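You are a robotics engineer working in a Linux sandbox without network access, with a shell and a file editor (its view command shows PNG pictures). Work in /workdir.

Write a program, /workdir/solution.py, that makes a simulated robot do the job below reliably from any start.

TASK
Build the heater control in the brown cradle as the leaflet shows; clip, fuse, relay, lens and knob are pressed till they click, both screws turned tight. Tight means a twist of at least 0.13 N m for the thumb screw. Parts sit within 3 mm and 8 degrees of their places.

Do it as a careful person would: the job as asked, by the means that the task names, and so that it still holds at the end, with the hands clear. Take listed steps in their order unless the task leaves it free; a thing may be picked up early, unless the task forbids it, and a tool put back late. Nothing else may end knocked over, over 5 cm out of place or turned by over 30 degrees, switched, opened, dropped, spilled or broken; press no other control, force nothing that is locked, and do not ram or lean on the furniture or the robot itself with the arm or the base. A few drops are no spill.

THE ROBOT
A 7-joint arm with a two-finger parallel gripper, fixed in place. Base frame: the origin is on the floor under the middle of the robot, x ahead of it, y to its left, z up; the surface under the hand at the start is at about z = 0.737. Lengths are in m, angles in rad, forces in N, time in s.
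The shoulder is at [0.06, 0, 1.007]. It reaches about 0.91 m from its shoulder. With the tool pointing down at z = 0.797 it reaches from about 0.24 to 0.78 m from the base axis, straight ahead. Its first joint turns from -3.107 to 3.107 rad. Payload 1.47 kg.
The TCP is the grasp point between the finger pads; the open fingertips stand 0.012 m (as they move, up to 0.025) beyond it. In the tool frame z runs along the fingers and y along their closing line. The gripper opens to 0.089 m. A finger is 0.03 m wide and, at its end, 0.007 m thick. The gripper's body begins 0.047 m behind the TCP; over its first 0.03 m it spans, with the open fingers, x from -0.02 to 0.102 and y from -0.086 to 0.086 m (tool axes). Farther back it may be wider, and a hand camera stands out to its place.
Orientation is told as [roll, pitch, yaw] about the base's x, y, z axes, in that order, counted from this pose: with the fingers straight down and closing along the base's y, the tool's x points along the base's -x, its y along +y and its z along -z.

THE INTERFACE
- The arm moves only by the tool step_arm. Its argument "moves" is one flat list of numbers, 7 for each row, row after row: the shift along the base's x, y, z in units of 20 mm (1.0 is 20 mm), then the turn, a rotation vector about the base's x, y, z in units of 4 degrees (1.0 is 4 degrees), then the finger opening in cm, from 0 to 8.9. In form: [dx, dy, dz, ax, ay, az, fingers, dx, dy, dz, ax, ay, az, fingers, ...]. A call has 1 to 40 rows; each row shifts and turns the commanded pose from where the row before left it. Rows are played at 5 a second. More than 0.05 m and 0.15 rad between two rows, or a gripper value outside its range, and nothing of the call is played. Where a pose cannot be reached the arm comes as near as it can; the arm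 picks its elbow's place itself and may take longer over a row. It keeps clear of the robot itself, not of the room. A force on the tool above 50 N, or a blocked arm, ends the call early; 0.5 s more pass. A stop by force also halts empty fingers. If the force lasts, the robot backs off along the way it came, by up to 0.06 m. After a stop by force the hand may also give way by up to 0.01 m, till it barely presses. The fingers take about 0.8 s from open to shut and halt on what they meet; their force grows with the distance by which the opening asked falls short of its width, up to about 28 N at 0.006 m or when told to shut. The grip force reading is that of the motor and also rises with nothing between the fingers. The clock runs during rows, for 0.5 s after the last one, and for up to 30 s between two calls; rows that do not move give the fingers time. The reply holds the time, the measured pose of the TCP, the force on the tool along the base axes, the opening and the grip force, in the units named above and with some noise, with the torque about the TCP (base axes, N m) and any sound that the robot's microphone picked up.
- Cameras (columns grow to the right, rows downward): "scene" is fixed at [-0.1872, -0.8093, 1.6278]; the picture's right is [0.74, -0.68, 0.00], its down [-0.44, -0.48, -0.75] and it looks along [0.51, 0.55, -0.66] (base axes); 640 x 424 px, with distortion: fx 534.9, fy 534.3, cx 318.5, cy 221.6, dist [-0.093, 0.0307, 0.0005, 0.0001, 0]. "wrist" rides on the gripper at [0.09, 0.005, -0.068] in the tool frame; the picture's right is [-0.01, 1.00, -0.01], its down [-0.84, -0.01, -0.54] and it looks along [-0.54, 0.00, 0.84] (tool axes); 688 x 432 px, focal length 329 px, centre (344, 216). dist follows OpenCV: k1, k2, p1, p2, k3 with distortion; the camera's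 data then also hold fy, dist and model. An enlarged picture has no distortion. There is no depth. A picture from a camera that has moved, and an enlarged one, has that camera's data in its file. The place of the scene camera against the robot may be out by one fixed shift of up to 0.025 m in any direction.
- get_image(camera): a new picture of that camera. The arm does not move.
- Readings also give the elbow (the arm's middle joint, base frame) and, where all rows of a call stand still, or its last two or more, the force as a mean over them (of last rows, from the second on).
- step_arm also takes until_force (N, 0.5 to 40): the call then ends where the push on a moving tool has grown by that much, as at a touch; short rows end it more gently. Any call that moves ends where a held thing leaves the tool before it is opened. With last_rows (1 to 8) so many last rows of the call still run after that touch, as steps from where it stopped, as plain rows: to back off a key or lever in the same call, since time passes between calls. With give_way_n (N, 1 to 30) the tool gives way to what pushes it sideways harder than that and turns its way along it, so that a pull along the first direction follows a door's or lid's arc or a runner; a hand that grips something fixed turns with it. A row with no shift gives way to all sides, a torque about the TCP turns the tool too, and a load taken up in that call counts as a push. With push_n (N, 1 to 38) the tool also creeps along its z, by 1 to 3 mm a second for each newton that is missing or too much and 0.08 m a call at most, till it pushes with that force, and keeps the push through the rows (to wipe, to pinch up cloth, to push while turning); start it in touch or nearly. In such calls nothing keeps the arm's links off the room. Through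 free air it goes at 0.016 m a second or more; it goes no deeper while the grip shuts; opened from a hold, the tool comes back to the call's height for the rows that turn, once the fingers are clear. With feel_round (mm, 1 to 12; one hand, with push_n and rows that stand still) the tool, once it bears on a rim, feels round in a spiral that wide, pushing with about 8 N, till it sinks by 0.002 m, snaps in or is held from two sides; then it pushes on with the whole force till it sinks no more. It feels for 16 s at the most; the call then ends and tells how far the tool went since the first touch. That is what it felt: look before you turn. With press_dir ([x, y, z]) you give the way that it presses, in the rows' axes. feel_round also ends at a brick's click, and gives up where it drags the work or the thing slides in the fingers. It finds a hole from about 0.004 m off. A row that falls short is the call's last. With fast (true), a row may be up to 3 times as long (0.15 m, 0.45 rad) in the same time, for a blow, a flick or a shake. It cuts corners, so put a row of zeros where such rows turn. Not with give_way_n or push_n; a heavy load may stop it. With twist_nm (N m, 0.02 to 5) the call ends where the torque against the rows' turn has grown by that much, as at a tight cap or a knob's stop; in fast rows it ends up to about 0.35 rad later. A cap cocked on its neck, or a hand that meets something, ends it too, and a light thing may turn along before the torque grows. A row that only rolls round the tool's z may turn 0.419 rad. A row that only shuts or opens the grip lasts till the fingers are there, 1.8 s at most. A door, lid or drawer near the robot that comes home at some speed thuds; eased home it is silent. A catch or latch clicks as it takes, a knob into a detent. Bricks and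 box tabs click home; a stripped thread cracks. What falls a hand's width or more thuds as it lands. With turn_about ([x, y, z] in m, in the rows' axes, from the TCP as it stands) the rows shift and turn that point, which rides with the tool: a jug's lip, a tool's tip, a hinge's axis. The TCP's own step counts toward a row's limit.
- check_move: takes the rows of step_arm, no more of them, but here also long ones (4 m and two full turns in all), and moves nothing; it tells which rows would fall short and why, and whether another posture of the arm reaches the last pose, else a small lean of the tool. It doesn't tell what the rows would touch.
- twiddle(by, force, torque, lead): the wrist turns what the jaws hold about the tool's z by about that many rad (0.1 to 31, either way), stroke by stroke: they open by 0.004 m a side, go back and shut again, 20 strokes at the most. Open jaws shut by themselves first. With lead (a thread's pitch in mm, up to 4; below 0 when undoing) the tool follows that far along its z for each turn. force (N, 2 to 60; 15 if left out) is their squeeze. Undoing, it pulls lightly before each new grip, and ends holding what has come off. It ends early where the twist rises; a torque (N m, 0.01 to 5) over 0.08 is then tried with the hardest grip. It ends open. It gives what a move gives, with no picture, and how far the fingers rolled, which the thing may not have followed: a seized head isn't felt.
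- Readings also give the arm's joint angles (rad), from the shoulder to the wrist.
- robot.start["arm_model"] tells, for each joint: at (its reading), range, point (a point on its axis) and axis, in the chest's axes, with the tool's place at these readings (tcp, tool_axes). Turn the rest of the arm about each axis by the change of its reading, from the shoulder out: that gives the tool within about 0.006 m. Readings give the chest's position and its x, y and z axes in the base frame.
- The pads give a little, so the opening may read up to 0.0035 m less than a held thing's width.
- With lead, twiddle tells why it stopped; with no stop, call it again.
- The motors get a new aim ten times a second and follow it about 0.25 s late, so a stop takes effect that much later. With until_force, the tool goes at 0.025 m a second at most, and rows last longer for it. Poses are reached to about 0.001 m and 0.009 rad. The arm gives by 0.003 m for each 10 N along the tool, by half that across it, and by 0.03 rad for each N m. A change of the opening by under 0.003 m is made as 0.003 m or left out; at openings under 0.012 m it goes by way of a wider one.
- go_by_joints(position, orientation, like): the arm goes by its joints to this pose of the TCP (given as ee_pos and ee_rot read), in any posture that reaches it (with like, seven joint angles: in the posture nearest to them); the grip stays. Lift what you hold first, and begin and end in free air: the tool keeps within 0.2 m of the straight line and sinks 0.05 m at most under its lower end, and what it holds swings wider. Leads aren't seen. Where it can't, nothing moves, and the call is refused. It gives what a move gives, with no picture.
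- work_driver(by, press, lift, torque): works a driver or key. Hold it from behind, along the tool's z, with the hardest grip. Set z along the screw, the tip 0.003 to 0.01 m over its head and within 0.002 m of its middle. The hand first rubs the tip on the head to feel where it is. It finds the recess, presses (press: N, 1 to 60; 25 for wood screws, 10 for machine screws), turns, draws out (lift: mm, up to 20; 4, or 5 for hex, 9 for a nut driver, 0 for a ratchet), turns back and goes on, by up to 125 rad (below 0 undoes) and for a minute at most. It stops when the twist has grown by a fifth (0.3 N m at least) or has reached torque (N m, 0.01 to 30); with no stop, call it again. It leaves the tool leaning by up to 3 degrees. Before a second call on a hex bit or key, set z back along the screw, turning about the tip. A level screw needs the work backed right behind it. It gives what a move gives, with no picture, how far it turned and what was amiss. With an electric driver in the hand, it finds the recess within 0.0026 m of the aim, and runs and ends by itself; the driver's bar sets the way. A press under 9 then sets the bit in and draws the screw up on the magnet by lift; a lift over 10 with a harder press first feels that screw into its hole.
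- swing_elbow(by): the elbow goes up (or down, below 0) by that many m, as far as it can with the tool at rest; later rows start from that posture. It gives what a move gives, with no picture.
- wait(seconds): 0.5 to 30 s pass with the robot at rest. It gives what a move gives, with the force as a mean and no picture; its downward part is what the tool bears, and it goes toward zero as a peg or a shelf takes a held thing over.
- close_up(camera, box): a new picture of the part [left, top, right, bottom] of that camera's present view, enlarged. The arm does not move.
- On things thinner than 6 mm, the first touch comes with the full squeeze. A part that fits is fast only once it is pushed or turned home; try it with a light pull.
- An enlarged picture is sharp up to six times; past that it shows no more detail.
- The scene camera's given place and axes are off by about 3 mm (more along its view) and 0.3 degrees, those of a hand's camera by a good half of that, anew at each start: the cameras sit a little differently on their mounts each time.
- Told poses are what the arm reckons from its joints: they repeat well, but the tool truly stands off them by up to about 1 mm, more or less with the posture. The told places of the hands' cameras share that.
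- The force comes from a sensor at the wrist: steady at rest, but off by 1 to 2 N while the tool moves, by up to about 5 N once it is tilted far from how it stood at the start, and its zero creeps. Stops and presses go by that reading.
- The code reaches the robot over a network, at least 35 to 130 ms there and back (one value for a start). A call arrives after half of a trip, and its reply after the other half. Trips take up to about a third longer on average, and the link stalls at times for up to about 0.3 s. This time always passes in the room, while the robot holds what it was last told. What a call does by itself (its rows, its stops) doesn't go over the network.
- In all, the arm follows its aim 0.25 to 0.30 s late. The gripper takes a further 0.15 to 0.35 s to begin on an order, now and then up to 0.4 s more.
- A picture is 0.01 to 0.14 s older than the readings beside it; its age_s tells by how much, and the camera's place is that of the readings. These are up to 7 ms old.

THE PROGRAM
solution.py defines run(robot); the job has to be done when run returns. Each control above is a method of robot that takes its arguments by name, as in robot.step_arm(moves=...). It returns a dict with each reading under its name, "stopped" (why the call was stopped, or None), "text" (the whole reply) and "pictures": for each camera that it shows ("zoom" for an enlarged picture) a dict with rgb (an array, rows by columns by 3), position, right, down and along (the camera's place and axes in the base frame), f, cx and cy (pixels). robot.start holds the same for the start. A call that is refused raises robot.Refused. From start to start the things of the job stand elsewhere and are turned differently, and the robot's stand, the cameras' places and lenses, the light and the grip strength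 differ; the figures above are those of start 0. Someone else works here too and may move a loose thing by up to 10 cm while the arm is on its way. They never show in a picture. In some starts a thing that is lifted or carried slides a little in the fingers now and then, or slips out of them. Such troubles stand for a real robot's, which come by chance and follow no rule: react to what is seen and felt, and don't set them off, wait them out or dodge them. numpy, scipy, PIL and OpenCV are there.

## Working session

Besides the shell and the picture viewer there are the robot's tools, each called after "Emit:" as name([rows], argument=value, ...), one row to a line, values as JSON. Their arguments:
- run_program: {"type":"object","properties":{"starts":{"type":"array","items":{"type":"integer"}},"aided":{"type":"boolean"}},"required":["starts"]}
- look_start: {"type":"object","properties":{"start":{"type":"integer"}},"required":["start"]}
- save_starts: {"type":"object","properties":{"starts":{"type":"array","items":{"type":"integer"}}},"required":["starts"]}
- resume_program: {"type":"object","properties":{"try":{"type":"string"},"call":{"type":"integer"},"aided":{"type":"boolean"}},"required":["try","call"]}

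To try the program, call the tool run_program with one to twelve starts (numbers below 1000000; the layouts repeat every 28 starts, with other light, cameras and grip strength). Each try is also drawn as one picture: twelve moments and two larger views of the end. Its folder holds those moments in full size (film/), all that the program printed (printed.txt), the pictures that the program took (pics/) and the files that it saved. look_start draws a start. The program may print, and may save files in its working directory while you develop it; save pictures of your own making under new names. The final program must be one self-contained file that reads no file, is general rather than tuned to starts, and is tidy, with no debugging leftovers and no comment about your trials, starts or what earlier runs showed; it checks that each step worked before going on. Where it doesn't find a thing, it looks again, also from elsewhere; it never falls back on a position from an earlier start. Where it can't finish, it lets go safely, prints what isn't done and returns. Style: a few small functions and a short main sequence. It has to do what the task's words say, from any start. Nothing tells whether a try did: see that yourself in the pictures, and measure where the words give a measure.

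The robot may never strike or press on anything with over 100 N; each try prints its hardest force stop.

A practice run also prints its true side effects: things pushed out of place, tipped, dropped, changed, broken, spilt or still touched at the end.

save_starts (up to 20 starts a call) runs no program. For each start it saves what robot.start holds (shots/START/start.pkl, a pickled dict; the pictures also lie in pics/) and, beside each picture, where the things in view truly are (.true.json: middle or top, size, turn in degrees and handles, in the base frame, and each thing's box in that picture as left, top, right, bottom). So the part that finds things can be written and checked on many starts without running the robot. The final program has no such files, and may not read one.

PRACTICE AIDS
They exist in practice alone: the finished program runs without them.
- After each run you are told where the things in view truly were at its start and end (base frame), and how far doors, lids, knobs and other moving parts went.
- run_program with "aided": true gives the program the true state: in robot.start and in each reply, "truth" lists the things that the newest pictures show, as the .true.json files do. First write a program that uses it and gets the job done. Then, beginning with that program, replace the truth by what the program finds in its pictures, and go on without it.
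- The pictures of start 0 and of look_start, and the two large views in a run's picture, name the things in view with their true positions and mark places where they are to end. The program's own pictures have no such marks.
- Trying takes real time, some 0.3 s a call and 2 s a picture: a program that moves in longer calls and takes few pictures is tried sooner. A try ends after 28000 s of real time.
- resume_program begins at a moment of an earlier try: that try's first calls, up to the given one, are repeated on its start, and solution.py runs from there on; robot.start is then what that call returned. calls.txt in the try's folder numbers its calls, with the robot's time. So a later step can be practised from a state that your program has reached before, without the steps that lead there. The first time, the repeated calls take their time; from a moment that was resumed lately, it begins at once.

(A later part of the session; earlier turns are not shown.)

```bash
cd /workdir/dev; cat src/e_bench.py src/f_setup.py src/g_search.py
```

```text
# ---------------------------------------------------------------- the bench and ways over it

CELL = 0.5


@dataclass(eq=False)
class Thing:
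    name: str
    shape: Shape
    pose: np.ndarray
    fixed: bool = False         # a fixture, or a part that has been fitted
    read: bool = False          # its marks have been looked at

    @property
    def kind(self):
        return KINDS[self.name]

    @property
    def middle(self):
        return apply(self.pose, self.shape.middle)

    @property
    def corners(self):
        return apply(self.pose, self.shape.corners)

    def hits(self, eye, rays):
        """The heights at which rays from `eye` meet it."""
        back = inverse(self.pose)
        return eye[2] + rays[:, 2] * self.shape.depths(apply(back, eye), rays @ back[:3, :3].T).min(0)


@functools.lru_cache(maxsize=64)
def relief_patch(thing, pose_key):
    """The first cell that a thing covers, and its height over that and the following cells."""
    low, high = np.floor(thing.corners.min(0) / CELL), np.ceil(thing.corners.max(0) / CELL) + 1
    cells, eye = CELL * grid(np.arange(low[0], high[0]), np.arange(low[1], high[1]), low[2]), thing.middle + 1e6 * Z
    heights = [thing.hits(eye, batch - eye) for batch in np.array_split(cells.reshape(-1, 3), 1 + cells.size // 30000)]
    return np.int32(low[:2]), np.concatenate(heights).reshape(cells.shape[:2])


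class Relief:
    """A map of heights over the bench."""

    def __init__(self, level, things):
        patches = [relief_patch(thing, thing.pose.tobytes()) for thing in things]
        self.first = np.min([first for first, _ in patches], 0) - 1
        self.heights = np.full(np.max([first + patch.shape for first, patch in patches], 0) + 1 - self.first,
                               level, np.float32)
        for first, patch in patches:
            i, j = first - self.first
            window = self.heights[i:i + patch.shape[0], j:j + patch.shape[1]]
            np.maximum(window, patch, out=window)

    def under(self, points):
        cells = np.rint(points[..., :2] / CELL).astype(int) - self.first
        return self.heights.flat[np.ravel_multi_index(cells.T, self.heights.shape, mode="clip").T]

    def lift(self, points, pose):
        """By how much the points at this pose must rise to be clear of everything."""
        placed = apply(pose, points)
        return (self.under(placed) - placed[:, 2]).max()


def block_points(x, y, z, pitch):
    """Points on those faces of a piece of the hand that can face down while the jaws are level."""
    points = grid(*(np.linspace(a, b, int((b - a) / pitch) + 2) for a, b in (x, y, z)))
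    return np.vstack([face.reshape(-1, 3) for face in (points[0], points[-1], points[:, :, -1])])


@functools.lru_cache(maxsize=256)
def hand_points(closed, opened, margin, lens):
    """The room that the hand takes between two openings, with a margin round the fingers."""
    tip, outer, (x, y, z) = max(fingertip(closed), fingertip(opened)) + min(margin, 1.2), opened / 2 + margin, lens
    finger = np.vstack([block_points((-15 - margin, 15 + margin), (closed / 2 - 1.4, outer + 7), (tip - 42, tip), 2),
                        block_points((-8 - margin, 8 + margin), (outer + 7, outer + 14), (tip - 42, tip - 11), 3),
                        block_points((-18 - margin, 18 + margin), (closed / 2, outer + 34), (-50, tip - 41), 5),
                        block_points((-30, 30), (0, max(outer + 48, 60)), (-75, -40), 8),
                        block_points((-44, 44), (0, 60), (-150, -70), 12),
                        block_points((-54, 54), (0, 60), (-300, -140), 14),
                        block_points((-60, x), (0, 24), (-125, -79), 10)])
    return np.vstack([finger, finger * (1, -1, 1), block_points((x - 24, x + 40), (y - 30, y + 30), (z - 45, z + 18), 8)])


class Bench:
    """What is known of the things on the bench; its frame is the cradle's."""
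    AREA = (-497, 497), (-207, 430)

    def __init__(self, arm, frame, scale):
        self.arm, self.frame, self.scale, self.level = arm, frame, scale, frame[2, 3]
        self.shapes = {name: Shape(kind.solids, scale) for name, kind in KINDS.items()}
        self.things = [Thing("cradle", Shape(CRADLE, scale), frame, fixed=True)]
        self.held, self.grip, self.in_hand = None, None, np.eye(4)
        self.last_seen = {}

    def named(self, name):
        return [thing for thing in self.things if thing.name == name]

    def loose(self, name=None):
        return [thing for thing in self.things if not thing.fixed and name in (None, thing.name)]

    def forget(self, thing):
        self.things.remove(thing)
        self.last_seen[thing.name] = np.array([*thing.middle[:2], self.level])

    def seat_pose(self, seat):
        return self.frame @ shift(*(self.scale * (seat.place + 6 * Z))) @ turn(seat.yaw * Z)

    def rack_poses(self, name):
        return [rack.pose @ shift(*(self.scale * np.array(place)))
                for rack in self.named("rack") for place in RACK_PLACES.get(name, ())]

    def relief(self, *without):
        return Relief(self.level, [thing for thing in self.things if thing not in (self.held, *without)])

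    def screened(self, view, thing):
        """The view, with those other things as screens that may hide some of this one."""
        view, sight = copy.copy(view), unit(thing.middle - view.eye)
        view.screens = view.screens + [
            (other.shape, other.pose) for other in self.things if other is not thing
            and length(np.cross(apply(other.pose, other.shape.edges[:, :3]) - view.eye, sight)).min()
            < thing.shape.radius + min(other.shape.radius / 3, 30)]
        return view

    def hand(self, closed, opened, margin):
        return hand_points(round(closed, 1), round(opened, 1), margin, tuple(self.arm.lens.eye))

    def load(self):
        """The room that the hand needs on its way, with what it holds."""
        points = self.hand(0, max(self.arm.width, self.arm.opening), 6)
        return np.vstack([points, apply(self.in_hand, self.held.shape.room(5))]) if self.held else points


def arched(bench, relief, stops):
    """Rows through the stops that go straight up first, over everything, and straight down at last."""
    load = bench.load()
    path = [stops[0], *(pose for a, b in zip(stops, stops[1:]) for pose in bench.arm.sweep(a, b))]
    needs = [max(relief.lift(load, pose) + 12 for pose in between(a, b, 8)) for a, b in zip(path[:1] + path, path)]
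    heights = [pose[2, 3] + max(0, *needs[i:i + 2]) for i, pose in enumerate(path)]
    heights = np.minimum(np.maximum.accumulate(heights), np.maximum.accumulate(heights[::-1])[::-1])
    path = [shift(z=height - pose[2, 3]) @ pose for pose, height in zip(path, heights)]
    path = [stops[0], path[0], *path, path[-1], stops[-1]]
    return [pose for a, b in zip(path, path[1:]) for pose in between(a, b, 45)]


def travel(bench, goal):
    """Takes the hand to a pose, by a detour toward the robot if the straight way is barred."""
    arm, relief = bench.arm, bench.relief()

    def drawn_in(pose, radius):
        outward = (pose[:3, 3] - arm.shoulder) * (1, 1, 0)
        place = pose[:3, 3] - unit(outward) * max(0, length(outward) - radius)
        return shift(*place) @ hand_turn(facing_and_lean(pose)[0])

    ways = []
    for radius in (1000, 660, 560, 460):
        rows = arched(bench, relief, [arm.aim, drawn_in(arm.aim, radius), drawn_in(goal, radius), goal]
                      if radius < 1000 else [arm.aim, goal])
        ways.append((sum(not arm.reaches(pose, 6) for pose in rows), len(ways), rows))
        if ways[-1][0] == 0:
            break
    stopped = arm.follow(min(ways)[2])
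    if stopped:
        raise Trouble(f"the arm stopped on its way ({stopped})")
    arm.raise_elbow()


def effort(arm, goal):
    """About how many rows it takes to get to a pose."""
    return length((goal - arm.aim)[:3, 3]) / 30 + abs(arm.wrist_turn(goal) - arm.wrist_turn(arm.aim)) / 7


def vantage(bench, point, distance, slant, facings=range(0, 360, 20)):
    """The handiest pose from which the camera sees a point from about that distance and slant, or None."""
    arm, relief, load = bench.arm, bench.relief(), bench.load()
    options = [(arm.viewpoint(point, facing, lean, slant + more, distance), abs(more) / 3 + abs(lean + slant + more - 28) / 3)
               for facing in facings for more in (0, 14, -14) for lean in (28 - slant - more, 14 - slant - more)]
    for pose, _ in sorted(options, key=lambda option: option[1] + effort(arm, option[0]) / 3):
        eye = apply(pose, arm.lens.eye)
        if arm.reaches(pose, -5) and relief.lift(load, pose) < -12 \
                and bench.named("leaflet")[0].hits(eye, (point - eye)[None])[0] < point[2]:
            return pose
    return None


# ---------------------------------------------------------------- getting to know the bench

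BENCH_HEIGHT = 740.0


def brown_boards(view):
    """Rough poses, scaled to size, of the reddish patches that could be the cradle."""
    tone = view.blurred(1.0)
    for redness in (0.1, 0.2, 0.0, 0.3):
        mask = cv2.morphologyEx(np.uint8(tone[..., 0] - tone[..., 1] > redness), cv2.MORPH_OPEN, disc(3))
        for outline in cv2.findContours(mask, cv2.RETR_EXTERNAL, cv2.CHAIN_APPROX_SIMPLE)[0]:
            middle, sides, slant = cv2.minAreaRect(np.float32(view.on_level(outline[:, 0], BENCH_HEIGHT + 12)[:, :2]))
            if 190 < max(sides) < 300 and 65 < min(sides) < 130:
                for yaw in (0, 180) if sides[0] > sides[1] else (90, 270):
                    yield shift(*middle, BENCH_HEIGHT) @ turn((slant + yaw) * Z) @ scaled(max(sides) / 233)


def cradle_in(view):
    """The cradle's pose, scaled to its size, if the picture shows it with its white dot."""
    shape = Shape(CRADLE)
    dot_and_rim = shape.solids[1].corners.mean(0) + [[0 * Y, 20 * Y]]
    for rough in brown_boards(view):
        def arrange(values):
            return [rough @ shift(*values[:2]) @ turn(values[2] * Z) @ scaled(1 + values[3] / 100)]

        pose, = arrange(fit([view], [shape], arrange, (10, 10, 5, 5), (10, 8, 6, 4, 3, 2)))
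        white, brown = sample(view.tone[..., 2], view.project(apply(pose, dot_and_rim)))[0]
        if agreement([view], shape, pose) > 0.55 and white > brown + 0.4:
            return pose
    return None


def find_cradle(arm):
    """Looks down from high up, farther and farther to either side, till the cradle shows."""
    arm.opening = 20.0
    arm.rise(max(0, BENCH_HEIGHT + 370 - arm.aim[2, 3]), 30)
    twist = 110 * np.sign(arm.wrist_turn(arm.aim))
    for distance, azimuth in itertools.product((500, 380), (0, 20, 40, 60, -20, -40, 90, -70)):
        place = arm.shoulder + distance * apply(turn(azimuth * Z), X)
        goal = shift(*place[:2], BENCH_HEIGHT + 370) @ hand_turn(azimuth + 180 - twist, 22)
        arm.follow([*arm.sweep(arm.aim, goal), goal])
        pose = cradle_in(arm.view())
        if pose is not None:
            yield pose


def calibrate(arm, rough):
    """Measures the cradle, the kit's scale and the camera's true place on the hand; None if they don't fit."""
    views = []
    for end, twists in ((-70, (60, 180, 300)), (70, (300, 180, 60))):
        point = apply(rough, (end, 0, 12))
        for twist in twists:
            goal = shift(*(point + 120 * Z)) @ hand_turn(heading(point - arm.shoulder) + twist)
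            above = shift(z=arm.aim[2, 3] - goal[2, 3]) @ goal
            arm.follow([*arm.sweep(arm.aim, above), *between(above, goal), goal])
            views.append(arm.view(point, 60))
    shapes, hands = [Shape(CRADLE)] * len(views), []
    for opening in (12, 40, 70):
        arm.set_fingers(opening)
        views.append(arm.view(apply(arm.pose, 12 * Z), 24 + opening / 5))
        views[-1].screens = []
        shapes.append(finger_shape(arm.width))
        hands.append(arm.pose)

    def cradle(values):
        return nudged(rough, values, shift(*rough[:3, 3])) @ scaled(1 + values[6] / 100)

    def correction(values):
        return shift(*values[7:10]) @ turn(values[10:])

    def arrange(values):
        return [view.pose @ inverse(view.pose @ correction(values)) @ pose
                for view, pose in zip(views, [cradle(values)] * 6 + hands)]

    values = fit(views, shapes, arrange, (10, 10, 10, 0.1, 0.1, 5, 4, 2, 2, 3, 0.1, 0.1, 0.1),
                 (10, 8, 6, 4, 3, 2, 1.5, 1, 0.6, 0.4, 0.3))
    quality = [agreement([view], shape, pose) for view, shape, pose in zip(views, shapes, arrange(values))]
    log('cal', values, np.array(quality))  #DEV
    if np.median(quality[:6]) < 0.55:
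        return None
    arm.correction = correction(values)
    arm.lens.pose = arm.lens.pose @ arm.correction
    pose = cradle(values)
    return Bench(arm, shift(*pose[:3, 3]) @ turn(heading(pose[:3, 0]) * Z), length(pose[:3, 0]))


def leaflet_in(bench, view):
    """The leaflet, placed by the edge on which it stands."""
    cells = grid(range(-450, 450, 2), range(60, 500, 2), 0)[:, :, 0]
    tone = sample(view.tone[..., 0], view.project(apply(bench.frame, cells)))
    bright = np.uint8(tone > (np.median(tone[:, :40]) + np.percentile(tone, 92)) / 2)
    card = cv2.morphologyEx(cv2.morphologyEx(bright, cv2.MORPH_CLOSE, disc(3)), cv2.MORPH_OPEN, disc(2))
    outline = max(cv2.findContours(card, cv2.RETR_EXTERNAL, cv2.CHAIN_APPROX_NONE)[0], key=cv2.contourArea)
    points = cells[outline[:, 0, 1], outline[:, 0, 0]]

    def front(yaw, depth):
        turned = apply(turn(-yaw * Z), points)
        return turned[turned[:, 1] < np.percentile(turned[:, 1], 6) + depth]

    yaw = max(np.arange(-45, 45, 0.5), key=lambda yaw: len(front(yaw, 2.5)))
    edge = front(yaw, 8)
    left, right = edge[:, 0].min(), edge[:, 0].max()
    pose = bench.frame @ turn(yaw * Z) @ shift((left + right) / 2, np.median(edge[:, 1]))
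    return Thing("leaflet", Shape(LEAFLET, (right - left) / 400), pose, fixed=True)


def find_leaflet(bench):
    """Adds the leaflet to the bench, so that the hand keeps clear of it."""
    arm = bench.arm
    arm.opening = 20.0
    arm.rise(bench.level + 370 - arm.aim[2, 3], 40)
    for twist in (50, -50, 0):
        goal = shift(*apply(bench.frame, (0, 0, 370))) @ hand_turn(heading(-bench.frame[:3, 1]) + twist, 42)
        arm.follow([*arm.sweep(arm.aim, goal), goal])
        leaflet = leaflet_in(bench, arm.view())
        if 330 < 2 * leaflet.shape.high[0] < 540:
            bench.things.append(leaflet)
            return
    raise Trouble("the leaflet is not to be seen")


def meet_bench(arm):
    for rough in find_cradle(arm):
        bench = calibrate(arm, rough)
        if bench:
            find_leaflet(bench)
            return bench
        arm.rise(240, 30)
    raise Trouble("the cradle is not to be seen")


# ---------------------------------------------------------------- finding the loose parts

def ground_heights(bench, view, without=()):
    """For each pixel, how high over the bench a loose part would lie there; -1 where that is not to be seen."""
< truncated 30 characters >pose) @ bench.frame, grid(*(np.linspace(*span, 15) for span in bench.AREA), 0))
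    heights = filled([view.pixels(area[area[..., 2] > 40])], view.size) - np.float32(1)
    for thing in sorted(set(bench.things) - set(without), key=lambda thing: thing.middle[2]):
        mask = view.silhouette(thing.shape, thing.pose)
        if mask.any():
            fringe = 6 if thing.name == "leaflet" else 1
            heights[cv2.dilate(mask, disc(1.5 + fringe * min(view.zoom(thing.middle), 8))) > 0] = -1
            if thing.fixed and thing.name in ("cradle", "rack", "chassis", "cover"):
                hits = thing.hits(view.eye, view.rays(np.argwhere(mask)[:, ::-1]))
                heights[mask > 0] = np.round(np.maximum(hits - bench.level, -1), 1)
    for shape, pose in view.screens:
        heights[cv2.dilate(view.silhouette(shape, pose), disc(4)) > 0] = -1
    return heights


def unlikeness(tone, ground):
    """How much a tone differs from the ground's; shade and sheen count for little."""
    gap, shade = tone - ground, 1 - 20 * np.exp(-ground)
    light = dot(gap, shade) / dot(shade, shade)
    return np.max([length(gap - light[..., None] * shade) / 0.09, light / 0.45, -light / 0.9], 0)


def contrast(view, heights):
    """How much each pixel stands out from the ground round it; over 1 it shows something else."""
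    tone, result = view.blurred(1.0), np.full(heights.shape, np.nan, np.float32)
    coarse = tone[2::4, 2::4]
    levels, counts = np.unique(heights[heights >= 0], return_counts=True)
    for level in levels[counts > 300]:
        region = cv2.erode(np.uint8(heights == level), disc(2 if level else 0)) > 0
        if region[2::4, 2::4].sum() > 10:
            ground = typical = np.median(tone[region], 0)
            for sigma in (16, 8, 8):
                weight = np.float32(region[2::4, 2::4] & (unlikeness(coarse, ground) < 0.8))
                ground = typical + cv2.GaussianBlur((coarse - typical) * weight[..., None], (0, 0), sigma) \
                    / (cv2.GaussianBlur(weight, (0, 0), sigma)[..., None] + 1e-3)
            result[region] = unlikeness(tone[region], cv2.resize(ground, tuple(view.size))[region])
    return result


@dataclass
class Patch:
    """Pixels that show something unknown."""
    mask: np.ndarray
    plain: np.ndarray   # the pixels of the same picture that show bare ground
    places: list        # where it would lie on each of the levels round it
    area: float
    radius: float


def patches(bench, view):
    """The unknown things that a picture shows, largest first; small ones only if they show whole."""
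    heights = ground_heights(bench, view)
    standing_out = contrast(view, heights)
    mask = cv2.morphologyEx(np.uint8(standing_out > 1), cv2.MORPH_OPEN, disc(1))
    gap = disc(2 + 2 * view.focal / (view.eye[2] - bench.level))
    count, labels = cv2.connectedComponents(cv2.morphologyEx(mask, cv2.MORPH_CLOSE, gap) & ~(standing_out < 0.6))
    border = cv2.dilate(np.pad(view.silhouette(*view.screens[0])[1:-1, 1:-1], 1, constant_values=1), disc(6))
    found = []
    for label in range(1, count):
        inside = labels == label
        pixels = np.argwhere(inside)[:, ::-1]
        zoom = view.zoom(view.on_level(pixels.mean(0), bench.level))
        area, radius = len(pixels) / zoom ** 2, length(pixels - pixels.mean(0)).max() / zoom
        if area > (7000 if border[inside].any() else 18) and zoom > 0.6:
            around = heights[(cv2.dilate(np.uint8(inside), gap) > 0) & (standing_out >= 0)]
            levels, shares = np.unique(around, return_counts=True)
            places = [view.on_level(pixels.mean(0), bench.level + levels[i]) for i in np.argsort(-shares)[:3]]
            found.append(Patch(inside, standing_out < 0.8, places, area, radius))
    return sorted(found, key=lambda patch: -patch.area)


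def outline_matches(bench, view, patch):
    """For each kind of part, way of lying and turn: how well its silhouette covers the patch, and where."""
    zoom, middle, half, play = view.zoom(patch.places[0]), view.project(patch.places[0]), 40, 18
    ratio = 24 / (zoom * max(patch.radius, 12))
    evidence = cv2.GaussianBlur(np.float32(np.where(patch.mask, 1, -1 * patch.plain)), (0, 0), 0.4 / ratio)
    window = sample(evidence, middle + grid(*[range(-half - play, half + play)] * 2)[..., ::-1] / ratio) - 0.1
    for place, (name, shape) in itertools.product(patch.places, bench.shapes.items()):
        for up in KINDS[name].ups if 0.25 * patch.radius < shape.radius < 1.5 * patch.radius + 14 else ():
            rest = shape.lying(tipped(up, Z))
            foot = [*view.on_level(middle, place[2] + apply(rest, shape.middle)[2])[:2], place[2]]
            for yaw in range(0, 360 // (KINDS[name].alike if abs(up[2]) == 1 else 1), 4 if shape.radius > 50 else 15):
                pose = shift(*foot) @ turn(yaw * Z) @ rest
                local = inverse(view.pose) @ pose
                stencil = filled([(view.pixels(apply(local, solid.corners)) - middle) * ratio + half
                                  for solid in shape.solids], (2 * half, 2 * half))
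                _, cover, _, at = cv2.minMaxLoc(cv2.matchTemplate(window, np.float32(stencil), cv2.TM_CCORR))
                way = view.on_level(middle + (np.array(at) - play) / ratio, place[2]) - place
                yield cover / (stencil.sum() + patch.area * (zoom * ratio) ** 2), Thing(name, shape, shift(*way) @ pose)


def colour_match(view, thing, ground):
    """How much of a thing shows in the colours that it should have, from 0 to 1."""
    pixels = np.argwhere(view.silhouette(thing.shape, thing.pose))[:, ::-1]
    pixels, back = pixels[::1 + len(pixels) // 200], inverse(thing.pose)
    rays = view.rays(pixels)
    depths = thing.shape.depths(apply(back, view.eye), rays @ back[:3, :3].T)
    seen = np.isfinite(depths.min(0)) & view.sees(view.eye + rays * np.minimum(depths.min(0), 1e4)[:, None])
    solids = depths.argmin(0)[seen]
    if not len(solids):
        return 0.0
    red, green, blue = view.blurred(1.0)[pixels[seen, 1], pixels[seen, 0]].T
    shown = np.column_stack([red - green, green - blue, (red + green + blue) / 3 - ground])
    limits = np.array([COLOURS[solid.colour] for solid in thing.shape.solids])[solids]
    excess = np.maximum(limits[:, 0] - shown, shown - limits[:, 1]).max(1)
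    return np.average(np.clip(1 - excess / 0.15, 0, 1), weights=np.bincount(solids)[solids] ** -0.4)


def guesses(bench, view, patch, ground):
    """The likeliest parts and poses for a patch, no two of them nearly the same."""
    chosen = [Thing(name, bench.shapes[name], pose) for name in RACK_PLACES for pose in bench.rack_poses(name)]
    chosen = [thing for thing in chosen if (view.silhouette(thing.shape, thing.pose) & patch.mask).any()]
    matches, relief, tried = sorted(outline_matches(bench, view, patch), key=lambda match: -match[0]), bench.relief(), {}
    for cover, thing in matches:
        turns = tried.setdefault((thing.name, *thing.pose[2].round(2)), [])
        if cover > 0.5 * matches[0][0] and len(turns) < 4 and all(angle(old, thing.pose) > 25 for old in turns):
            turns.append(thing.pose)
            if abs(relief.lift(thing.shape.hull(-3), thing.pose) + 1) < 4 and colour_match(view, thing, ground) > 0.4:
                chosen.append(thing)
    return chosen


def explained(view, thing, energy):
    """The share of the edges' energy that lies on a thing's contour."""
    _, pixels, normals, _ = view.contour(thing.shape, thing.pose)
    zoom, near = view.zoom(thing.middle), np.zeros(energy.shape, np.uint8)
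    along = normals @ [[0, 1], [-1, 0]] * 1.4 * zoom
    cv2.polylines(near, np.int32(4 * np.stack([pixels - along, pixels + along], 1)), False, 1, round(2 + zoom / 2), shift=2)
    return energy[near > 0].sum() / (energy.sum() + 1e-9)


def identify(bench, view, patch):
    """The part that a patch shows, or None."""
    ground = np.median(view.tone[patch.plain][::7].mean(1))
    energy = np.square(np.gradient(view.blurred(1.0), axis=(0, 1))).sum((0, 3)) ** 2
    energy, rated = energy / (energy + 0.05 ** 4) * cv2.dilate(np.uint8(patch.mask), disc(2)), [(0.48, None)]
    for thing in guesses(bench, view, patch, ground):
        clear, rough = bench.screened(view, thing), 1.2 + thing.shape.radius / 30
        thing.pose = refine([clear], thing.shape, thing.pose, (3, 3, 0.3, 0.2, 0.2, 10), (rough, 0.7 * rough, 1, 0.6))
        outline = view.silhouette(thing.shape, thing.pose) > 0
        overlap = (outline & patch.mask).sum() / np.maximum(patch.mask, outline * (0.3 + 0.7 * patch.plain)).sum()
        edges = agreement([clear], thing.shape, thing.pose)
        usual = thing.pose[2, :3] @ thing.kind.ups[0] > 0.9
        if edges > 0.35 and overlap > 0.2:
            score = (edges + overlap + explained(clear, thing, energy)) / 3 * colour_match(clear, thing, ground)
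            rated.append((score + 0.03 * usual, thing))
            thing.note = np.array([score, edges, overlap, colour_match(clear, thing, ground)])  #DEV
    log('identify', view.number, round(patch.area), *[f'{t.name} {t.pose[2, :3].round()} {t.pose[2, 3] - bench.level:.0f} {t.note}' for _, t in sorted(rated, key=lambda r: -r[0])[:2] if t])  #DEV
    return max(rated, key=lambda entry: entry[0])[1]


def enter(bench, thing):
    """Lists a newly seen thing; if that makes one too many of its kind, the nearest has moved here."""
    others = bench.named(thing.name)
    thing.fixed = thing.name == "rack"
    if thing.fixed:
        thing.pose = shift(*thing.pose[:2, 3], bench.level) @ turn(heading(thing.pose[:3, 0]) * Z)
    if len(others) >= max(1, sum(seat.name == thing.name for seat in STEPS)):
        if not bench.loose(thing.name):
            return
        bench.forget(min(bench.loose(thing.name), key=lambda other: length(other.middle - thing.middle)))
    bench.things.append(thing)


def enter_all(bench, view):
    """Lists and returns the parts that a picture shows and that were not known."""
    known = list(bench.things)
    for patch in patches(bench, view):
        thing = identify(bench, view, patch)
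        if thing:
            enter(bench, thing)
    return [thing for thing in bench.things if thing not in known]


def inspect(bench):
    """Brings the list of things up to date with what the camera sees from here."""
    wide, tried = bench.arm.view(), []
    plain = contrast(wide, ground_heights(bench, wide, bench.loose())) < 0.8
    for thing in bench.loose():
        outline = wide.silhouette(thing.shape, thing.pose) > 0
        if wide.sees(thing.corners).all() and plain[outline].mean() > (0.75 if thing.shape.radius < 50 else 0.2):
            log('gone', thing.name, wide.number)  #DEV
            bench.forget(thing)
    for _ in range(30):
        fresh = [patch for patch in patches(bench, wide) if all(length(patch.places[0] - old) > 3 for old in tried)]
        if not fresh or len(bench.things) == len(STEPS) + 3:
            return
        tried.append(fresh[0].places[0])
        enter_all(bench, bench.arm.view(tried[-1], fresh[0].radius + 25))


def survey(bench, found, first=()):
    """Looks over the bench, again and from other places if need be, till found() holds."""
    round_trip = [(-340, 230), (-340, -40), (0, -20), (340, -40), (340, 230)]
    closer = [(x, y) for y in (150, -120) for x in np.sign(y) * np.linspace(400, -400, 5)] + [(-330, 330), (330, 330)]
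    places = [(point, 230, 0) for point in first]
    places += [(apply(bench.frame, (*place, 0)), distance, slant)
               for distance, slant, tour in ((340, 0, round_trip), (260, 0, closer), (260, 30, closer)) for place in tour]
    for place in places:
        pose = None if found() else vantage(bench, *place)
        if pose is not None:
            bench.arm.opening = 20.0
            travel(bench, pose)
            inspect(bench)


def box_poses(thing):
    """All the poses in which a plain box would fill the same room."""
    size, middle = thing.shape.high - thing.shape.low, shift(*thing.shape.middle)
    turns = [turn(vector).round() for vector in Rotation.create_group("O").as_rotvec(degrees=True)]
    return [thing.pose @ middle @ other @ inverse(middle) for other in turns
            if np.allclose(np.abs(apply(other, size)), size)]


def examine(bench, thing):
    """Looks at a loose part from near by; returns the part as it is now, and the picture."""
    arm = bench.arm
    pose = vantage(bench, thing.middle, 170 + thing.shape.radius, 14)
    if pose is None:
        raise Trouble(f"the {thing.name} is out of sight")
    travel(bench, pose)
    view = arm.view(thing.middle, thing.shape.radius + 22)
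    bench.forget(thing)
    seen = [other for other in enter_all(bench, view) if other.name == thing.name]
    if not seen:
        raise Trouble(f"the {thing.name} is not where it was")
    same = min(seen, key=lambda other: length(other.middle - thing.middle))
    if thing.read and length(same.middle - thing.middle) < 10:
        same.pose = min(box_poses(same), key=lambda pose: angle(pose, thing.pose))
        same.read = angle(same.pose, thing.pose) < 25
    return same, view


def busyness(view, shape, pose, normal):
    """How much the middle of one face of a box varies in the picture; 0 if that face does not show."""
    half = (shape.high - shape.low) / 2
    spans = [[way * reach] if way else np.arange(1.8 - reach, reach - 1.8, 0.3) for way, reach in zip(normal, half)]
    points = apply(pose, shape.middle + grid(*spans).squeeze())
    if unit(view.eye - points[0, 0]) @ pose[:3, :3] @ normal < 0.15:
        return 0.0
    tone = sample(view.blurred(1.0), view.project(points))
    return length(tone - cv2.GaussianBlur(tone, (0, 0), 6)).mean()


def read_marks(bench, thing):
    """Tells the faces of a plain box apart by their marks; False if the camera cannot get round it."""
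    diagonal = heading(max(thing.pose[:3, :3].T, key=lambda axis: length(axis[:2]))) + 45
    poses = [vantage(bench, thing.middle, 170, 36, diagonal + quarter + np.array([0, -12, 12]))
             for quarter in (0, 90, 180, 270)]
    pairs = [(a, b) for a, b in zip(poses, poses[2:] + poses[:2]) if a is not None and b is not None]
    if not pairs:
        return False
    views = []
    for pose in min(pairs, key=lambda pair: effort(bench.arm, pair[0])):
        travel(bench, pose)
        views.append(bench.screened(bench.arm.view(thing.middle, thing.shape.radius + 4), thing))
    thing.pose = refine(views, thing.shape, thing.pose)
    if min(agreement([view], thing.shape, thing.pose) for view in views) < 0.4:
        raise Trouble(f"the {thing.name} has moved")
    log('marks', thing.name, views[0].number, *[f'{n}: {100 * max(busyness(view, thing.shape, thing.pose, n) for view in views):.1f}' for n in (X, -X, Y, -Y, Z, -Z)])  #DEV
    thing.pose = max(box_poses(thing), key=lambda pose: sum(
        max(busyness(view, thing.shape, pose, mark) for view in views) for mark in thing.kind.marks))
    thing.read = True
    return True
```

```bash
cd /workdir/dev; cat src/h_grip.py src/i_handle.py src/j_main.py
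```

```text
# ---------------------------------------------------------------- choosing how to take a part

MARGINS = {3.0: 0.0, 1.5: 0.1, 0.5: 0.25}       # room round the fingers, and the cost of having no more
LEANS = 0, -5, 10, -10, -15, 20, -20, -25, 30, -30, 40, 50, 60


@dataclass
class Station:
    """A pose of a part at which the hand takes it or lets it go."""
    cost: float
    pose: np.ndarray
    lift: float         # how much higher than wished the hand must be there
    opening: float
    twist: float


@dataclass
class Grip:
    merit: float
    in_hand: np.ndarray
    width: float
    start: Station
    goal: Station


def alike_poses(kind, pose):
    return [pose @ turn(yaw * Z) for yaw in range(0, 360, 360 // kind.alike)]


def levelled(kind, pose):
    """The nearest pose in which a part of this kind rests on level ground."""
    up = pose[2, :3]
    if kind.jaws:
        rests = X, Y, Z, -X, -Y, -Z
    else:
        rests = apply(turn(heading(up) * Z), [Z, *kind.ups])
    return pose @ tipped(max(rests, key=up.dot), up)


def upright(thing):
    return thing.pose[2, 2] > 0.9


def jaw_face(bench, thing, way):
    """The width that jaws closing along `way` meet, and points 1 mm apart on the face that they bear on."""
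    kind, shape = thing.kind, thing.shape
    width, depth, bottom, top = bench.scale * np.array(kind.hold)
    middle, size = (bottom + top) / 2 * Z, np.array([width, depth, top - bottom])
    if way[2] or kind.jaws and np.abs(np.dot(kind.jaws, way)).max() < 0.9:
        middle, size = shape.middle, shape.high - shape.low
    across = X if way[2] else np.cross(way, Z)
    axes = np.array([across, np.cross(way, across)])
    sides = length(axes * size) * (bool(kind.jaws or way[2]), 1)
    return length(way * size), middle + grid(*(spaced(-side / 2, side / 2, 1) for side in sides)).reshape(-1, 2) @ axes


def wished_hold(pose, way, width, face, lean, offset):
    """The part's pose in the hand when the fingers reach as far down its face as is useful."""
    placed, facing = apply(pose, face), heading(pose[:3, :3] @ way) - 90
    over_bottom = 15 * abs(np.sin(np.radians(lean))) if pose[2, 2] > 0.9 else -7
    height = max(placed[:, 2].min() + over_bottom, placed[:, 2].max() - 13)
    tool = shift(*placed.mean(0)[:2], height) @ turn(facing * Z) @ shift(offset) @ hand_turn(0, lean)
    return shift(z=fingertip(width)) @ inverse(tool) @ pose


def roomiest(bench, relief, poses, in_hand, width, twist, steepest=71):
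    """The best of a part's poses for the hand that holds it, or None if it can be at none of them."""
    stations = []
    for pose in poses:
        tool = pose @ inverse(in_hand)
        lean = facing_and_lean(tool)[1]
        if abs(tool[2, 1]) > 0.05 or not max(-34, -steepest) < lean < steepest or not bench.arm.reaches(tool):
            continue
        _, bend, new_twist = bench.arm.posture(tool)
        for margin, cost in MARGINS.items():
            opening = width + 2 * margin + 2.2
            lift = max(0, relief.lift(bench.hand(width, opening, margin), tool))
            cost += lift / 10 + abs(new_twist - twist) / 2000 + max(0, 50 - bend) / 300 + max(0, lean - 60) / 50
            stations.append(Station(cost, pose, lift, opening, new_twist))
            if not lift:
                break
    return min(stations, key=lambda station: station.cost, default=None)


def tried_grip(bench, relief, starts, goals, in_hand, width, face, steepest):
    """The grip that is nearest to the wished one and leaves the hand clear at both ends, or None."""
    start = roomiest(bench, relief, starts, in_hand, width, bench.arm.wrist_turn(bench.arm.aim))
    if start is None or start.lift > 14:
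        return None
    in_hand = in_hand @ shift(*(-start.lift * start.pose[2, :3]))
    goal = roomiest(bench, relief, goals, in_hand, width, start.twist, steepest)
    if goal is None:
        return None
    in_hand = in_hand @ shift(*(-goal.lift * goal.pose[2, :3]))
    if relief.lift(bench.hand(width, start.opening, 0.5), start.pose @ inverse(in_hand)) > 0.01:
        return None
    ridge = np.linalg.matrix_rank(face - face[0], 0.1) == 1
    x, _, z = apply(in_hand, face).T
    borne = (np.abs(x) < 15 - 2 * ridge) & (z < fingertip(width) - ridge)
    bearing = min(1, borne.sum() / min(0.8 * len(face), 10 if ridge else 140))
    costs = start.cost + goal.cost - (start.lift + goal.lift) / 10
    return Grip(bearing - costs, in_hand, width, start, goal) if bearing > 0.14 else None


def plan_grip(bench, thing, goals, steepest=71, pose=None):
    """The best grip by which a part can be taken from where it lies to one of the goals, or None."""
    kind, relief, best = thing.kind, bench.relief(thing), None
    pose = levelled(kind, thing.pose if pose is None else pose)
    if pose[2, 2] > 0.9:
        starts = alike_poses(kind, pose)
        ways = [apply(turn(yaw * Z), Y) for yaw in range(0, 360 // kind.alike, 90 if kind.jaws else 20)]
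    else:
        starts, ways = [pose], [way for way in (X, Y, Z, -X, -Y, -Z) if abs(way @ pose[2, :3]) < 0.1]
    options = sorted((abs(lean) / 100 + abs(offset) / 70 + 0.3 * abs(way[2]), lean, offset, i)
                     for lean in LEANS for offset in range(-12, 13, 3) for i, way in enumerate(ways))
    faces = [jaw_face(bench, thing, way) for way in ways]
    for cost, lean, offset, i in options:
        if best and 1 - cost < best.merit + 0.02:
            break
        if faces[i][0] < 75:
            in_hand = wished_hold(pose, ways[i], *faces[i], lean, offset)
            grip = tried_grip(bench, relief, starts, goals, in_hand, *faces[i], steepest)
            if grip and (best is None or grip.merit - cost > best.merit):
                grip.merit, best = grip.merit - cost, grip
    return best


def free_places(bench, thing, up):
    """For each of a few clear and handy spots on the bench, the poses in which a part could be left there."""
    spots = apply(bench.frame, grid(*(np.arange(low + 60, high - 60, 20) for low, high in bench.AREA), 0).reshape(-1, 3))
    spots = spots[np.abs(length((spots - bench.arm.shoulder)[:, :2]) - 500) < 130]
    others = np.vstack([apply(other.pose, other.shape.edges[::4, :3]) for other in bench.things if other is not thing])
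    room = KDTree(others[:, :2]).query(spots[:, :2])[0]
    merit = np.minimum(room, thing.shape.radius + 60) - length(spots - thing.middle) / 10
    rest, relief, outline = thing.shape.lying(tipped(up, Z)), bench.relief(thing), thing.shape.room(10)
    for _ in range(8):
        spot = spots[merit.argmax()]
        merit[length(spots - spot) < 50] = -np.inf
        poses = [shift(*spot) @ turn(yaw * Z) @ rest for yaw in range(0, 360, 30)]
        yield [pose for pose in poses if relief.under(apply(pose, outline)).max() < bench.level + 1]


def grip_to_stand(bench, thing, pose):
    """A grip that tips a lying part so far that it settles on its foot, or stands it in the rack if it has
    no foot to speak of. A part that is on its head is laid down first."""
    up, shape = levelled(thing.kind, pose)[2, :3], thing.shape
    if up[2] < -0.9:
        goals = sum(itertools.islice(free_places(bench, thing, min(thing.kind.ups, key=lambda up: abs(up[2]))), 3), [])
    elif thing.name in ("screw", "plunger"):
        goals = [shift(z=6) @ goal for hole in bench.rack_poses(thing.name) for goal in alike_poses(thing.kind, hole)]
    else:
        slope = (shape.solids[0].corners @ up).max() / shape.high[2]
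        goals = sum(itertools.islice(free_places(bench, thing, unit(Z + min(slope, 0.35) * up)), 3), [])
    relief, outline = bench.relief(thing), shape.hull(-1)
    return plan_grip(bench, thing, [goal for goal in goals if relief.lift(outline, goal) < 1], pose=pose)


def grip_for_another(bench, thing, next_grip):
    """A grip that moves a part, lying as it does, to a pose from which next_grip(pose) finds a way on."""
    for poses in free_places(bench, thing, levelled(thing.kind, thing.pose)[2, :3]):
        while grip := plan_grip(bench, thing, poses):
            if next_grip(grip.goal.pose):
                return grip
            poses = [pose for pose in poses if angle(pose, grip.goal.pose) > 40]
    return None


# ---------------------------------------------------------------- handling parts

def settle(arm, goal):
    """Comes down to a pose till the hand is as near to it as the joints' friction allows."""
    for _ in range(4):
        carefully(arm.follow([*between(arm.aim, shift(z=4) @ goal, 5), shift(z=2) @ goal, goal], until_force=6))
        log('  settle', (arm.pose - goal)[:3, 3], rotation_vector(inverse(goal) @ arm.pose))  #DEV
        if length((arm.pose - goal)[:2, 3]) < 0.4:
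            return


def take(bench, thing, grip, first_view):
    """Looks at a part once more from over it, and picks it up."""
    arm, shape = bench.arm, thing.shape
    to_tool = inverse(levelled(thing.kind, thing.pose)) @ grip.start.pose @ inverse(grip.in_hand)
    tool = grip.start.pose @ inverse(grip.in_hand)
    above = shift(z=bench.relief().lift(bench.hand(0, grip.start.opening, 3), tool) + 4)
    arm.opening = grip.start.opening
    travel(bench, shift(z=12) @ above @ tool)
    views = [bench.screened(view, thing) for view in (first_view, arm.view(thing.middle, shape.radius + 5))]
    foot = thing.corners[:, 2].min() - bench.level
    if foot < 3:
        thing.pose = refine(views, shape, shift(z=-foot) @ thing.pose, (2, 2, 0.02, 0.1, 0.1, 4))
    else:
        thing.pose = refine(views, shape, thing.pose, (2, 2, 0.3, 3, 3, 4))
    log(' take', thing.name, views[1].number, np.array([agreement([view], shape, thing.pose) for view in views]), 'foot', thing.corners[:, 2].min() - bench.level, thing.pose[2, :3])  #DEV
    if agreement(views[1:], shape, thing.pose) < 0.3:
        raise Trouble(f"the {thing.name} has moved")
    tool = levelled(thing.kind, thing.pose) @ to_tool
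    if grip.start.opening < grip.width + 6:
        settle(arm, above @ tool)
    else:
        arm.move(above @ tool, 8)
    arm.move(inverse(above) @ arm.aim, 4, until_force=4)
    if arm.pose[2, 3] > tool[2, 3] + 2:
        raise Trouble(f"the fingers met something by the {thing.name}")
    start = levelled(thing.kind, thing.pose) @ to_tool @ grip.in_hand
    error = inverse(arm.pose) @ thing.pose @ inverse(levelled(thing.kind, thing.pose)) @ start @ inverse(grip.in_hand)
    arm.set_fingers(0)
    log(' shut', arm.width, grip.width, error[:3, 3], rotation_vector(error), arm.force)  #DEV
    if abs(arm.width + 1 - grip.width) > 3:
        arm.set_fingers(grip.start.opening)
        raise Trouble(f"the jaws missed the {thing.name}")
    bench.held, bench.grip = thing, grip
    bench.in_hand = shift(*error[:3, 3] * (1, 0, 1)) @ turn(rotation_vector(error) * Y) @ grip.in_hand
    carefully(arm.rise(above[2, 3] + 6, 6))


def carefully(stopped):
    if stopped:
        raise Trouble(f"the arm stopped: {stopped}")


def check_hold(bench):
    """Measures how the held part sits between the fingers."""
    arm, thing = bench.arm, bench.held
    thing.pose = before = arm.pose @ bench.in_hand
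    views = [arm.view(thing.middle, thing.shape.radius + 6)]
    thing.pose = refine(views, thing.shape, before, (1, 0.5, 0.05, 0.15, 0.2, 0.3), axes=arm.pose)
    quality = agreement(views, thing.shape, thing.pose)
    log(' hold', thing.name, views[0].number, quality, arm.pose[:3, :3].T @ (thing.middle - apply(before, thing.shape.middle)), rotation_vector(inverse(arm.pose) @ thing.pose @ inverse(bench.in_hand)), arm.width)  #DEV
    if quality < 0.3:
        raise Trouble(f"the {thing.name} has slipped")
    bench.in_hand = inverse(arm.pose) @ thing.pose


def true_goal(bench, goal, hosts):
    """A pose on other things, corrected by where the camera sees them from here."""
    view, change, depth = bench.arm.view(goal[:3, 3], 35 + bench.held.shape.radius), np.eye(4), 0.1
    for host in (bench.named(name)[0] for name in hosts):
        views = [bench.screened(view, host)]
        seen = refine(views, host.shape, change @ host.pose, (1, 1, depth, 0.1, 0.1, 1), (1.5, 1, 0.7, 0.5, 0.3))
        log(' host', host.name, view.number, agreement(views, host.shape, seen), bench.frame[:3, :3].T @ (seen @ inverse(host.pose) @ goal - goal)[:3, 3], rotation_vector(inverse(host.pose) @ seen))  #DEV
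        if agreement(views, host.shape, seen) > 0.3:
            change, depth = seen @ inverse(host.pose), 0.02
    return change @ goal


def bring(bench, goal, hosts=()):
    """Carries the held part to just over a pose; returns the pose as measured from there."""
    arm, thing = bench.arm, bench.held
    above = shift(z=max(0, bench.relief().lift(thing.shape.room(2), goal)) + 2.5)
    if thing.name == "cover" and hosts:
        travel(bench, shift(*(25 * Z - 70 * bench.frame[:3, 1])) @ above @ goal @ inverse(bench.in_hand))
        thing.pose = arm.pose @ bench.in_hand
        goal, hosts = true_goal(bench, goal, hosts), ()
    travel(bench, shift(z=5) @ above @ goal @ inverse(bench.in_hand))
    check_hold(bench)
    if hosts:
        goal = true_goal(bench, goal, hosts)
    settle(arm, above @ goal @ inverse(bench.in_hand))
    return goal


def misfit(bench, goal):
    """How far the held part is from a pose, along the cradle's axes."""
    return bench.frame[:3, :3].T @ (bench.arm.pose @ bench.in_hand - goal)[:3, 3]


def let_go(bench, pose):
    arm, thing = bench.arm, bench.held
    arm.set_fingers(bench.grip.goal.opening)
    thing.pose, bench.held = pose, None
    arm.rise(bench.relief().lift(bench.load(), arm.aim) + 14, 6)


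def carry_aside(bench, thing, grip, view):
    take(bench, thing, grip, view)
    in_rack = apply(grip.goal.pose, thing.shape.corners)[:, 2].min() > bench.level + 3
    goal = bring(bench, grip.goal.pose, ("rack",) if in_rack else ())
    feel_in(bench, goal, 1.2 if in_rack else 5, 3)
    rest = levelled(thing.kind, grip.goal.pose)
    let_go(bench, shift(z=-6 if in_rack else bench.level - apply(rest, thing.shape.corners)[:, 2].min()) @ rest)


def feel_in(bench, goal, proud, force=10):
    """Lowers the held part to less than `proud` over its place; where it meets a rim it tries beside that spot."""
    arm = bench.arm
    for attempt in range(12):
        aside = apply(turn(137.5 * attempt * Z), 0.7 * np.sqrt(max(0, attempt - 1)) * X)
        tool = shift(*aside) @ goal @ inverse(bench.in_hand)
        if attempt:
            over = shift(z=misfit(bench, goal)[2] + 2) @ tool
            arm.follow([shift(z=3) @ arm.aim, shift(z=2) @ over, over])
        stopped = arm.move(shift(z=-1.5) @ tool, 1.5, until_force=force)
        log(' down', attempt, bool(stopped), misfit(bench, goal), arm.force)  #DEV
        if misfit(bench, goal)[2] < proud:
            return
    raise Trouble(f"the {bench.held.name} does not go in")


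def press_home(bench, thing):
    """Presses on a part with the shut fingers, harder and harder, till it clicks or has sunk to its place."""
    arm = bench.arm
    tool = shift(*thing.pose[:3, 3]) @ hand_turn(facing_and_lean(arm.aim)[0])
    tool = shift(z=bench.relief().lift(bench.hand(0, 0, 0), tool)) @ tool

    def home():
        return arm.clicked if thing.kind.clicks else arm.pose[2, 3] < tool[2, 3] + 0.9

    arm.set_fingers(0)
    settle(arm, shift(z=7) @ tool)
    arm.move(shift(z=-2) @ tool, 2, until_force=4)
    log(' touch', (arm.pose - tool)[:3, 3])  #DEV
    touch = arm.aim
    while not home() and arm.force[2] < 39 and arm.aim[2, 3] > touch[2, 3] - 25:
        arm.move(shift(*(0.12 * arm.force[:2]), -2) @ arm.aim)
    log(' press', arm.clicked, (arm.pose - tool)[:3, 3], arm.force, (arm.aim - touch)[:3, 3])  #DEV
    done = home()
    arm.follow([*between(arm.aim, touch, 4), *between(touch, shift(z=20) @ touch, 8)])
    if not done:
        raise Trouble(f"the {thing.name} does not go home")


def tighten(arm):
    for _ in range(6):
        reply = arm.call("twiddle", by=12, lead=1.0, torque=0.17, force=15)
        arm.aim = arm.pose
        log(' twiddle', arm.pose[:3, 3], arm.force, reply['text'].split('fingers rolled')[1].replace('\n', ' ')[:150])  #DEV
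        if "stopped" in reply["text"]:
            return
    raise Trouble("the screw does not come tight")


def check_seat(bench, thing, goal):
    view = bench.screened(bench.arm.view(thing.middle, thing.shape.radius + 5), thing)
    seen = refine([view], thing.shape, goal, (1, 1, 1, 2, 2, 3))
    log(' seat', thing.name, view.number, agreement([view], thing.shape, seen), bench.frame[:3, :3].T @ apply(seen - goal, thing.shape.middle), rotation_vector(inverse(goal) @ seen))  #DEV


def install(bench, thing, grip, view, seat):
    arm = bench.arm
    take(bench, thing, grip, view)
    arm.clicked = False
    goal = bring(bench, grip.goal.pose, seat.hosts)
    DEV['goal'] = goal; save(bench, f'touch {thing.name}')  #DEV
    feel_in(bench, goal, 8.5 if thing.name == "screw" else 3.2)
    proud = misfit(bench, goal)[2] > 1 or thing.kind.clicks and not arm.clicked
    if thing.name == "screw":
        tighten(arm)
        proud = False
    let_go(bench, goal)
    if proud:
        press_home(bench, thing)
    check_seat(bench, thing, goal)
    thing.pose, thing.fixed = grip.goal.pose, True


def drag_nearer(bench, thing):
    raise Trouble("too far")


# ---------------------------------------------------------------- the job

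def locate(bench, name):
    """A loose part of this kind, looked for again if none is known."""
    survey(bench, lambda: bench.loose(name), [bench.last_seen[name]] if name in bench.last_seen else [])
    if not bench.loose(name):
        raise Trouble(f"no {name} is to be seen")
    return min(bench.loose(name), key=lambda thing: length(thing.middle - bench.arm.aim[:3, 3]) - 500 * upright(thing))


def make_room(bench, thing):
    """Deals with a part that cannot be gripped where it lies."""
    if thing.shape.radius > 50 and length((thing.middle - bench.arm.shoulder)[:2]) > 680:
        return drag_nearer(bench, thing)
    raise Trouble(f"the {thing.name} cannot be gripped")


def put_aside(bench, thing, view, next_grip=lambda pose: True):
    grip = grip_for_another(bench, thing, next_grip)
    show('aside', thing, grip)  #DEV
    if grip:
        carry_aside(bench, thing, grip, view)
    else:
        make_room(bench, thing)


def advance(bench, seat):
    """Takes a part one move nearer to its seat; tells whether it is there."""
    strays = [thing for thing in bench.loose() if thing.shape.radius < 50 and thing.name != seat.name
              and np.all(np.abs(apply(inverse(bench.frame), thing.middle)[:2]) < bench.things[0].shape.high[:2])]
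    thing, view = examine(bench, strays[0] if strays else locate(bench, seat.name))
    if strays or thing.kind.marks and not thing.read and not read_marks(bench, thing):
        put_aside(bench, thing, view)
        return False

    def next_grip(pose):
        if not upright(thing):
            return grip_to_stand(bench, thing, pose)
        goals = alike_poses(thing.kind, bench.seat_pose(seat))
        return plan_grip(bench, thing, goals, 32 if thing.shape.radius > 50 else 12, pose)

    grip = next_grip(thing.pose)
    show('grip', thing, grip)  #DEV
    if grip is None:
        put_aside(bench, thing, view, next_grip)
    elif upright(thing):
        install(bench, thing, grip, view, seat)
    else:
        carry_aside(bench, thing, grip, view)
    return thing.fixed


def fit_part(bench, seat):
    for _ in range(8):
        try:
            if advance(bench, seat):
                return
        except Trouble as trouble:
            log('TROUBLE', trouble)  #DEV
            DEV['troubles'] = DEV.get('troubles', 0) + 1  #DEV
            if bench.held or DEV['troubles'] >= PATIENCE:
                raise
        save(bench, f'during {seat.name}')  #DEV
    raise Trouble(f"the {seat.name} could not be fitted")


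def run(robot):
    bench = meet_bench(Arm(robot))
    survey(bench, lambda: len(bench.things) == len(STEPS) + 3)
    for seat in STEPS:
        fit_part(bench, seat)
```

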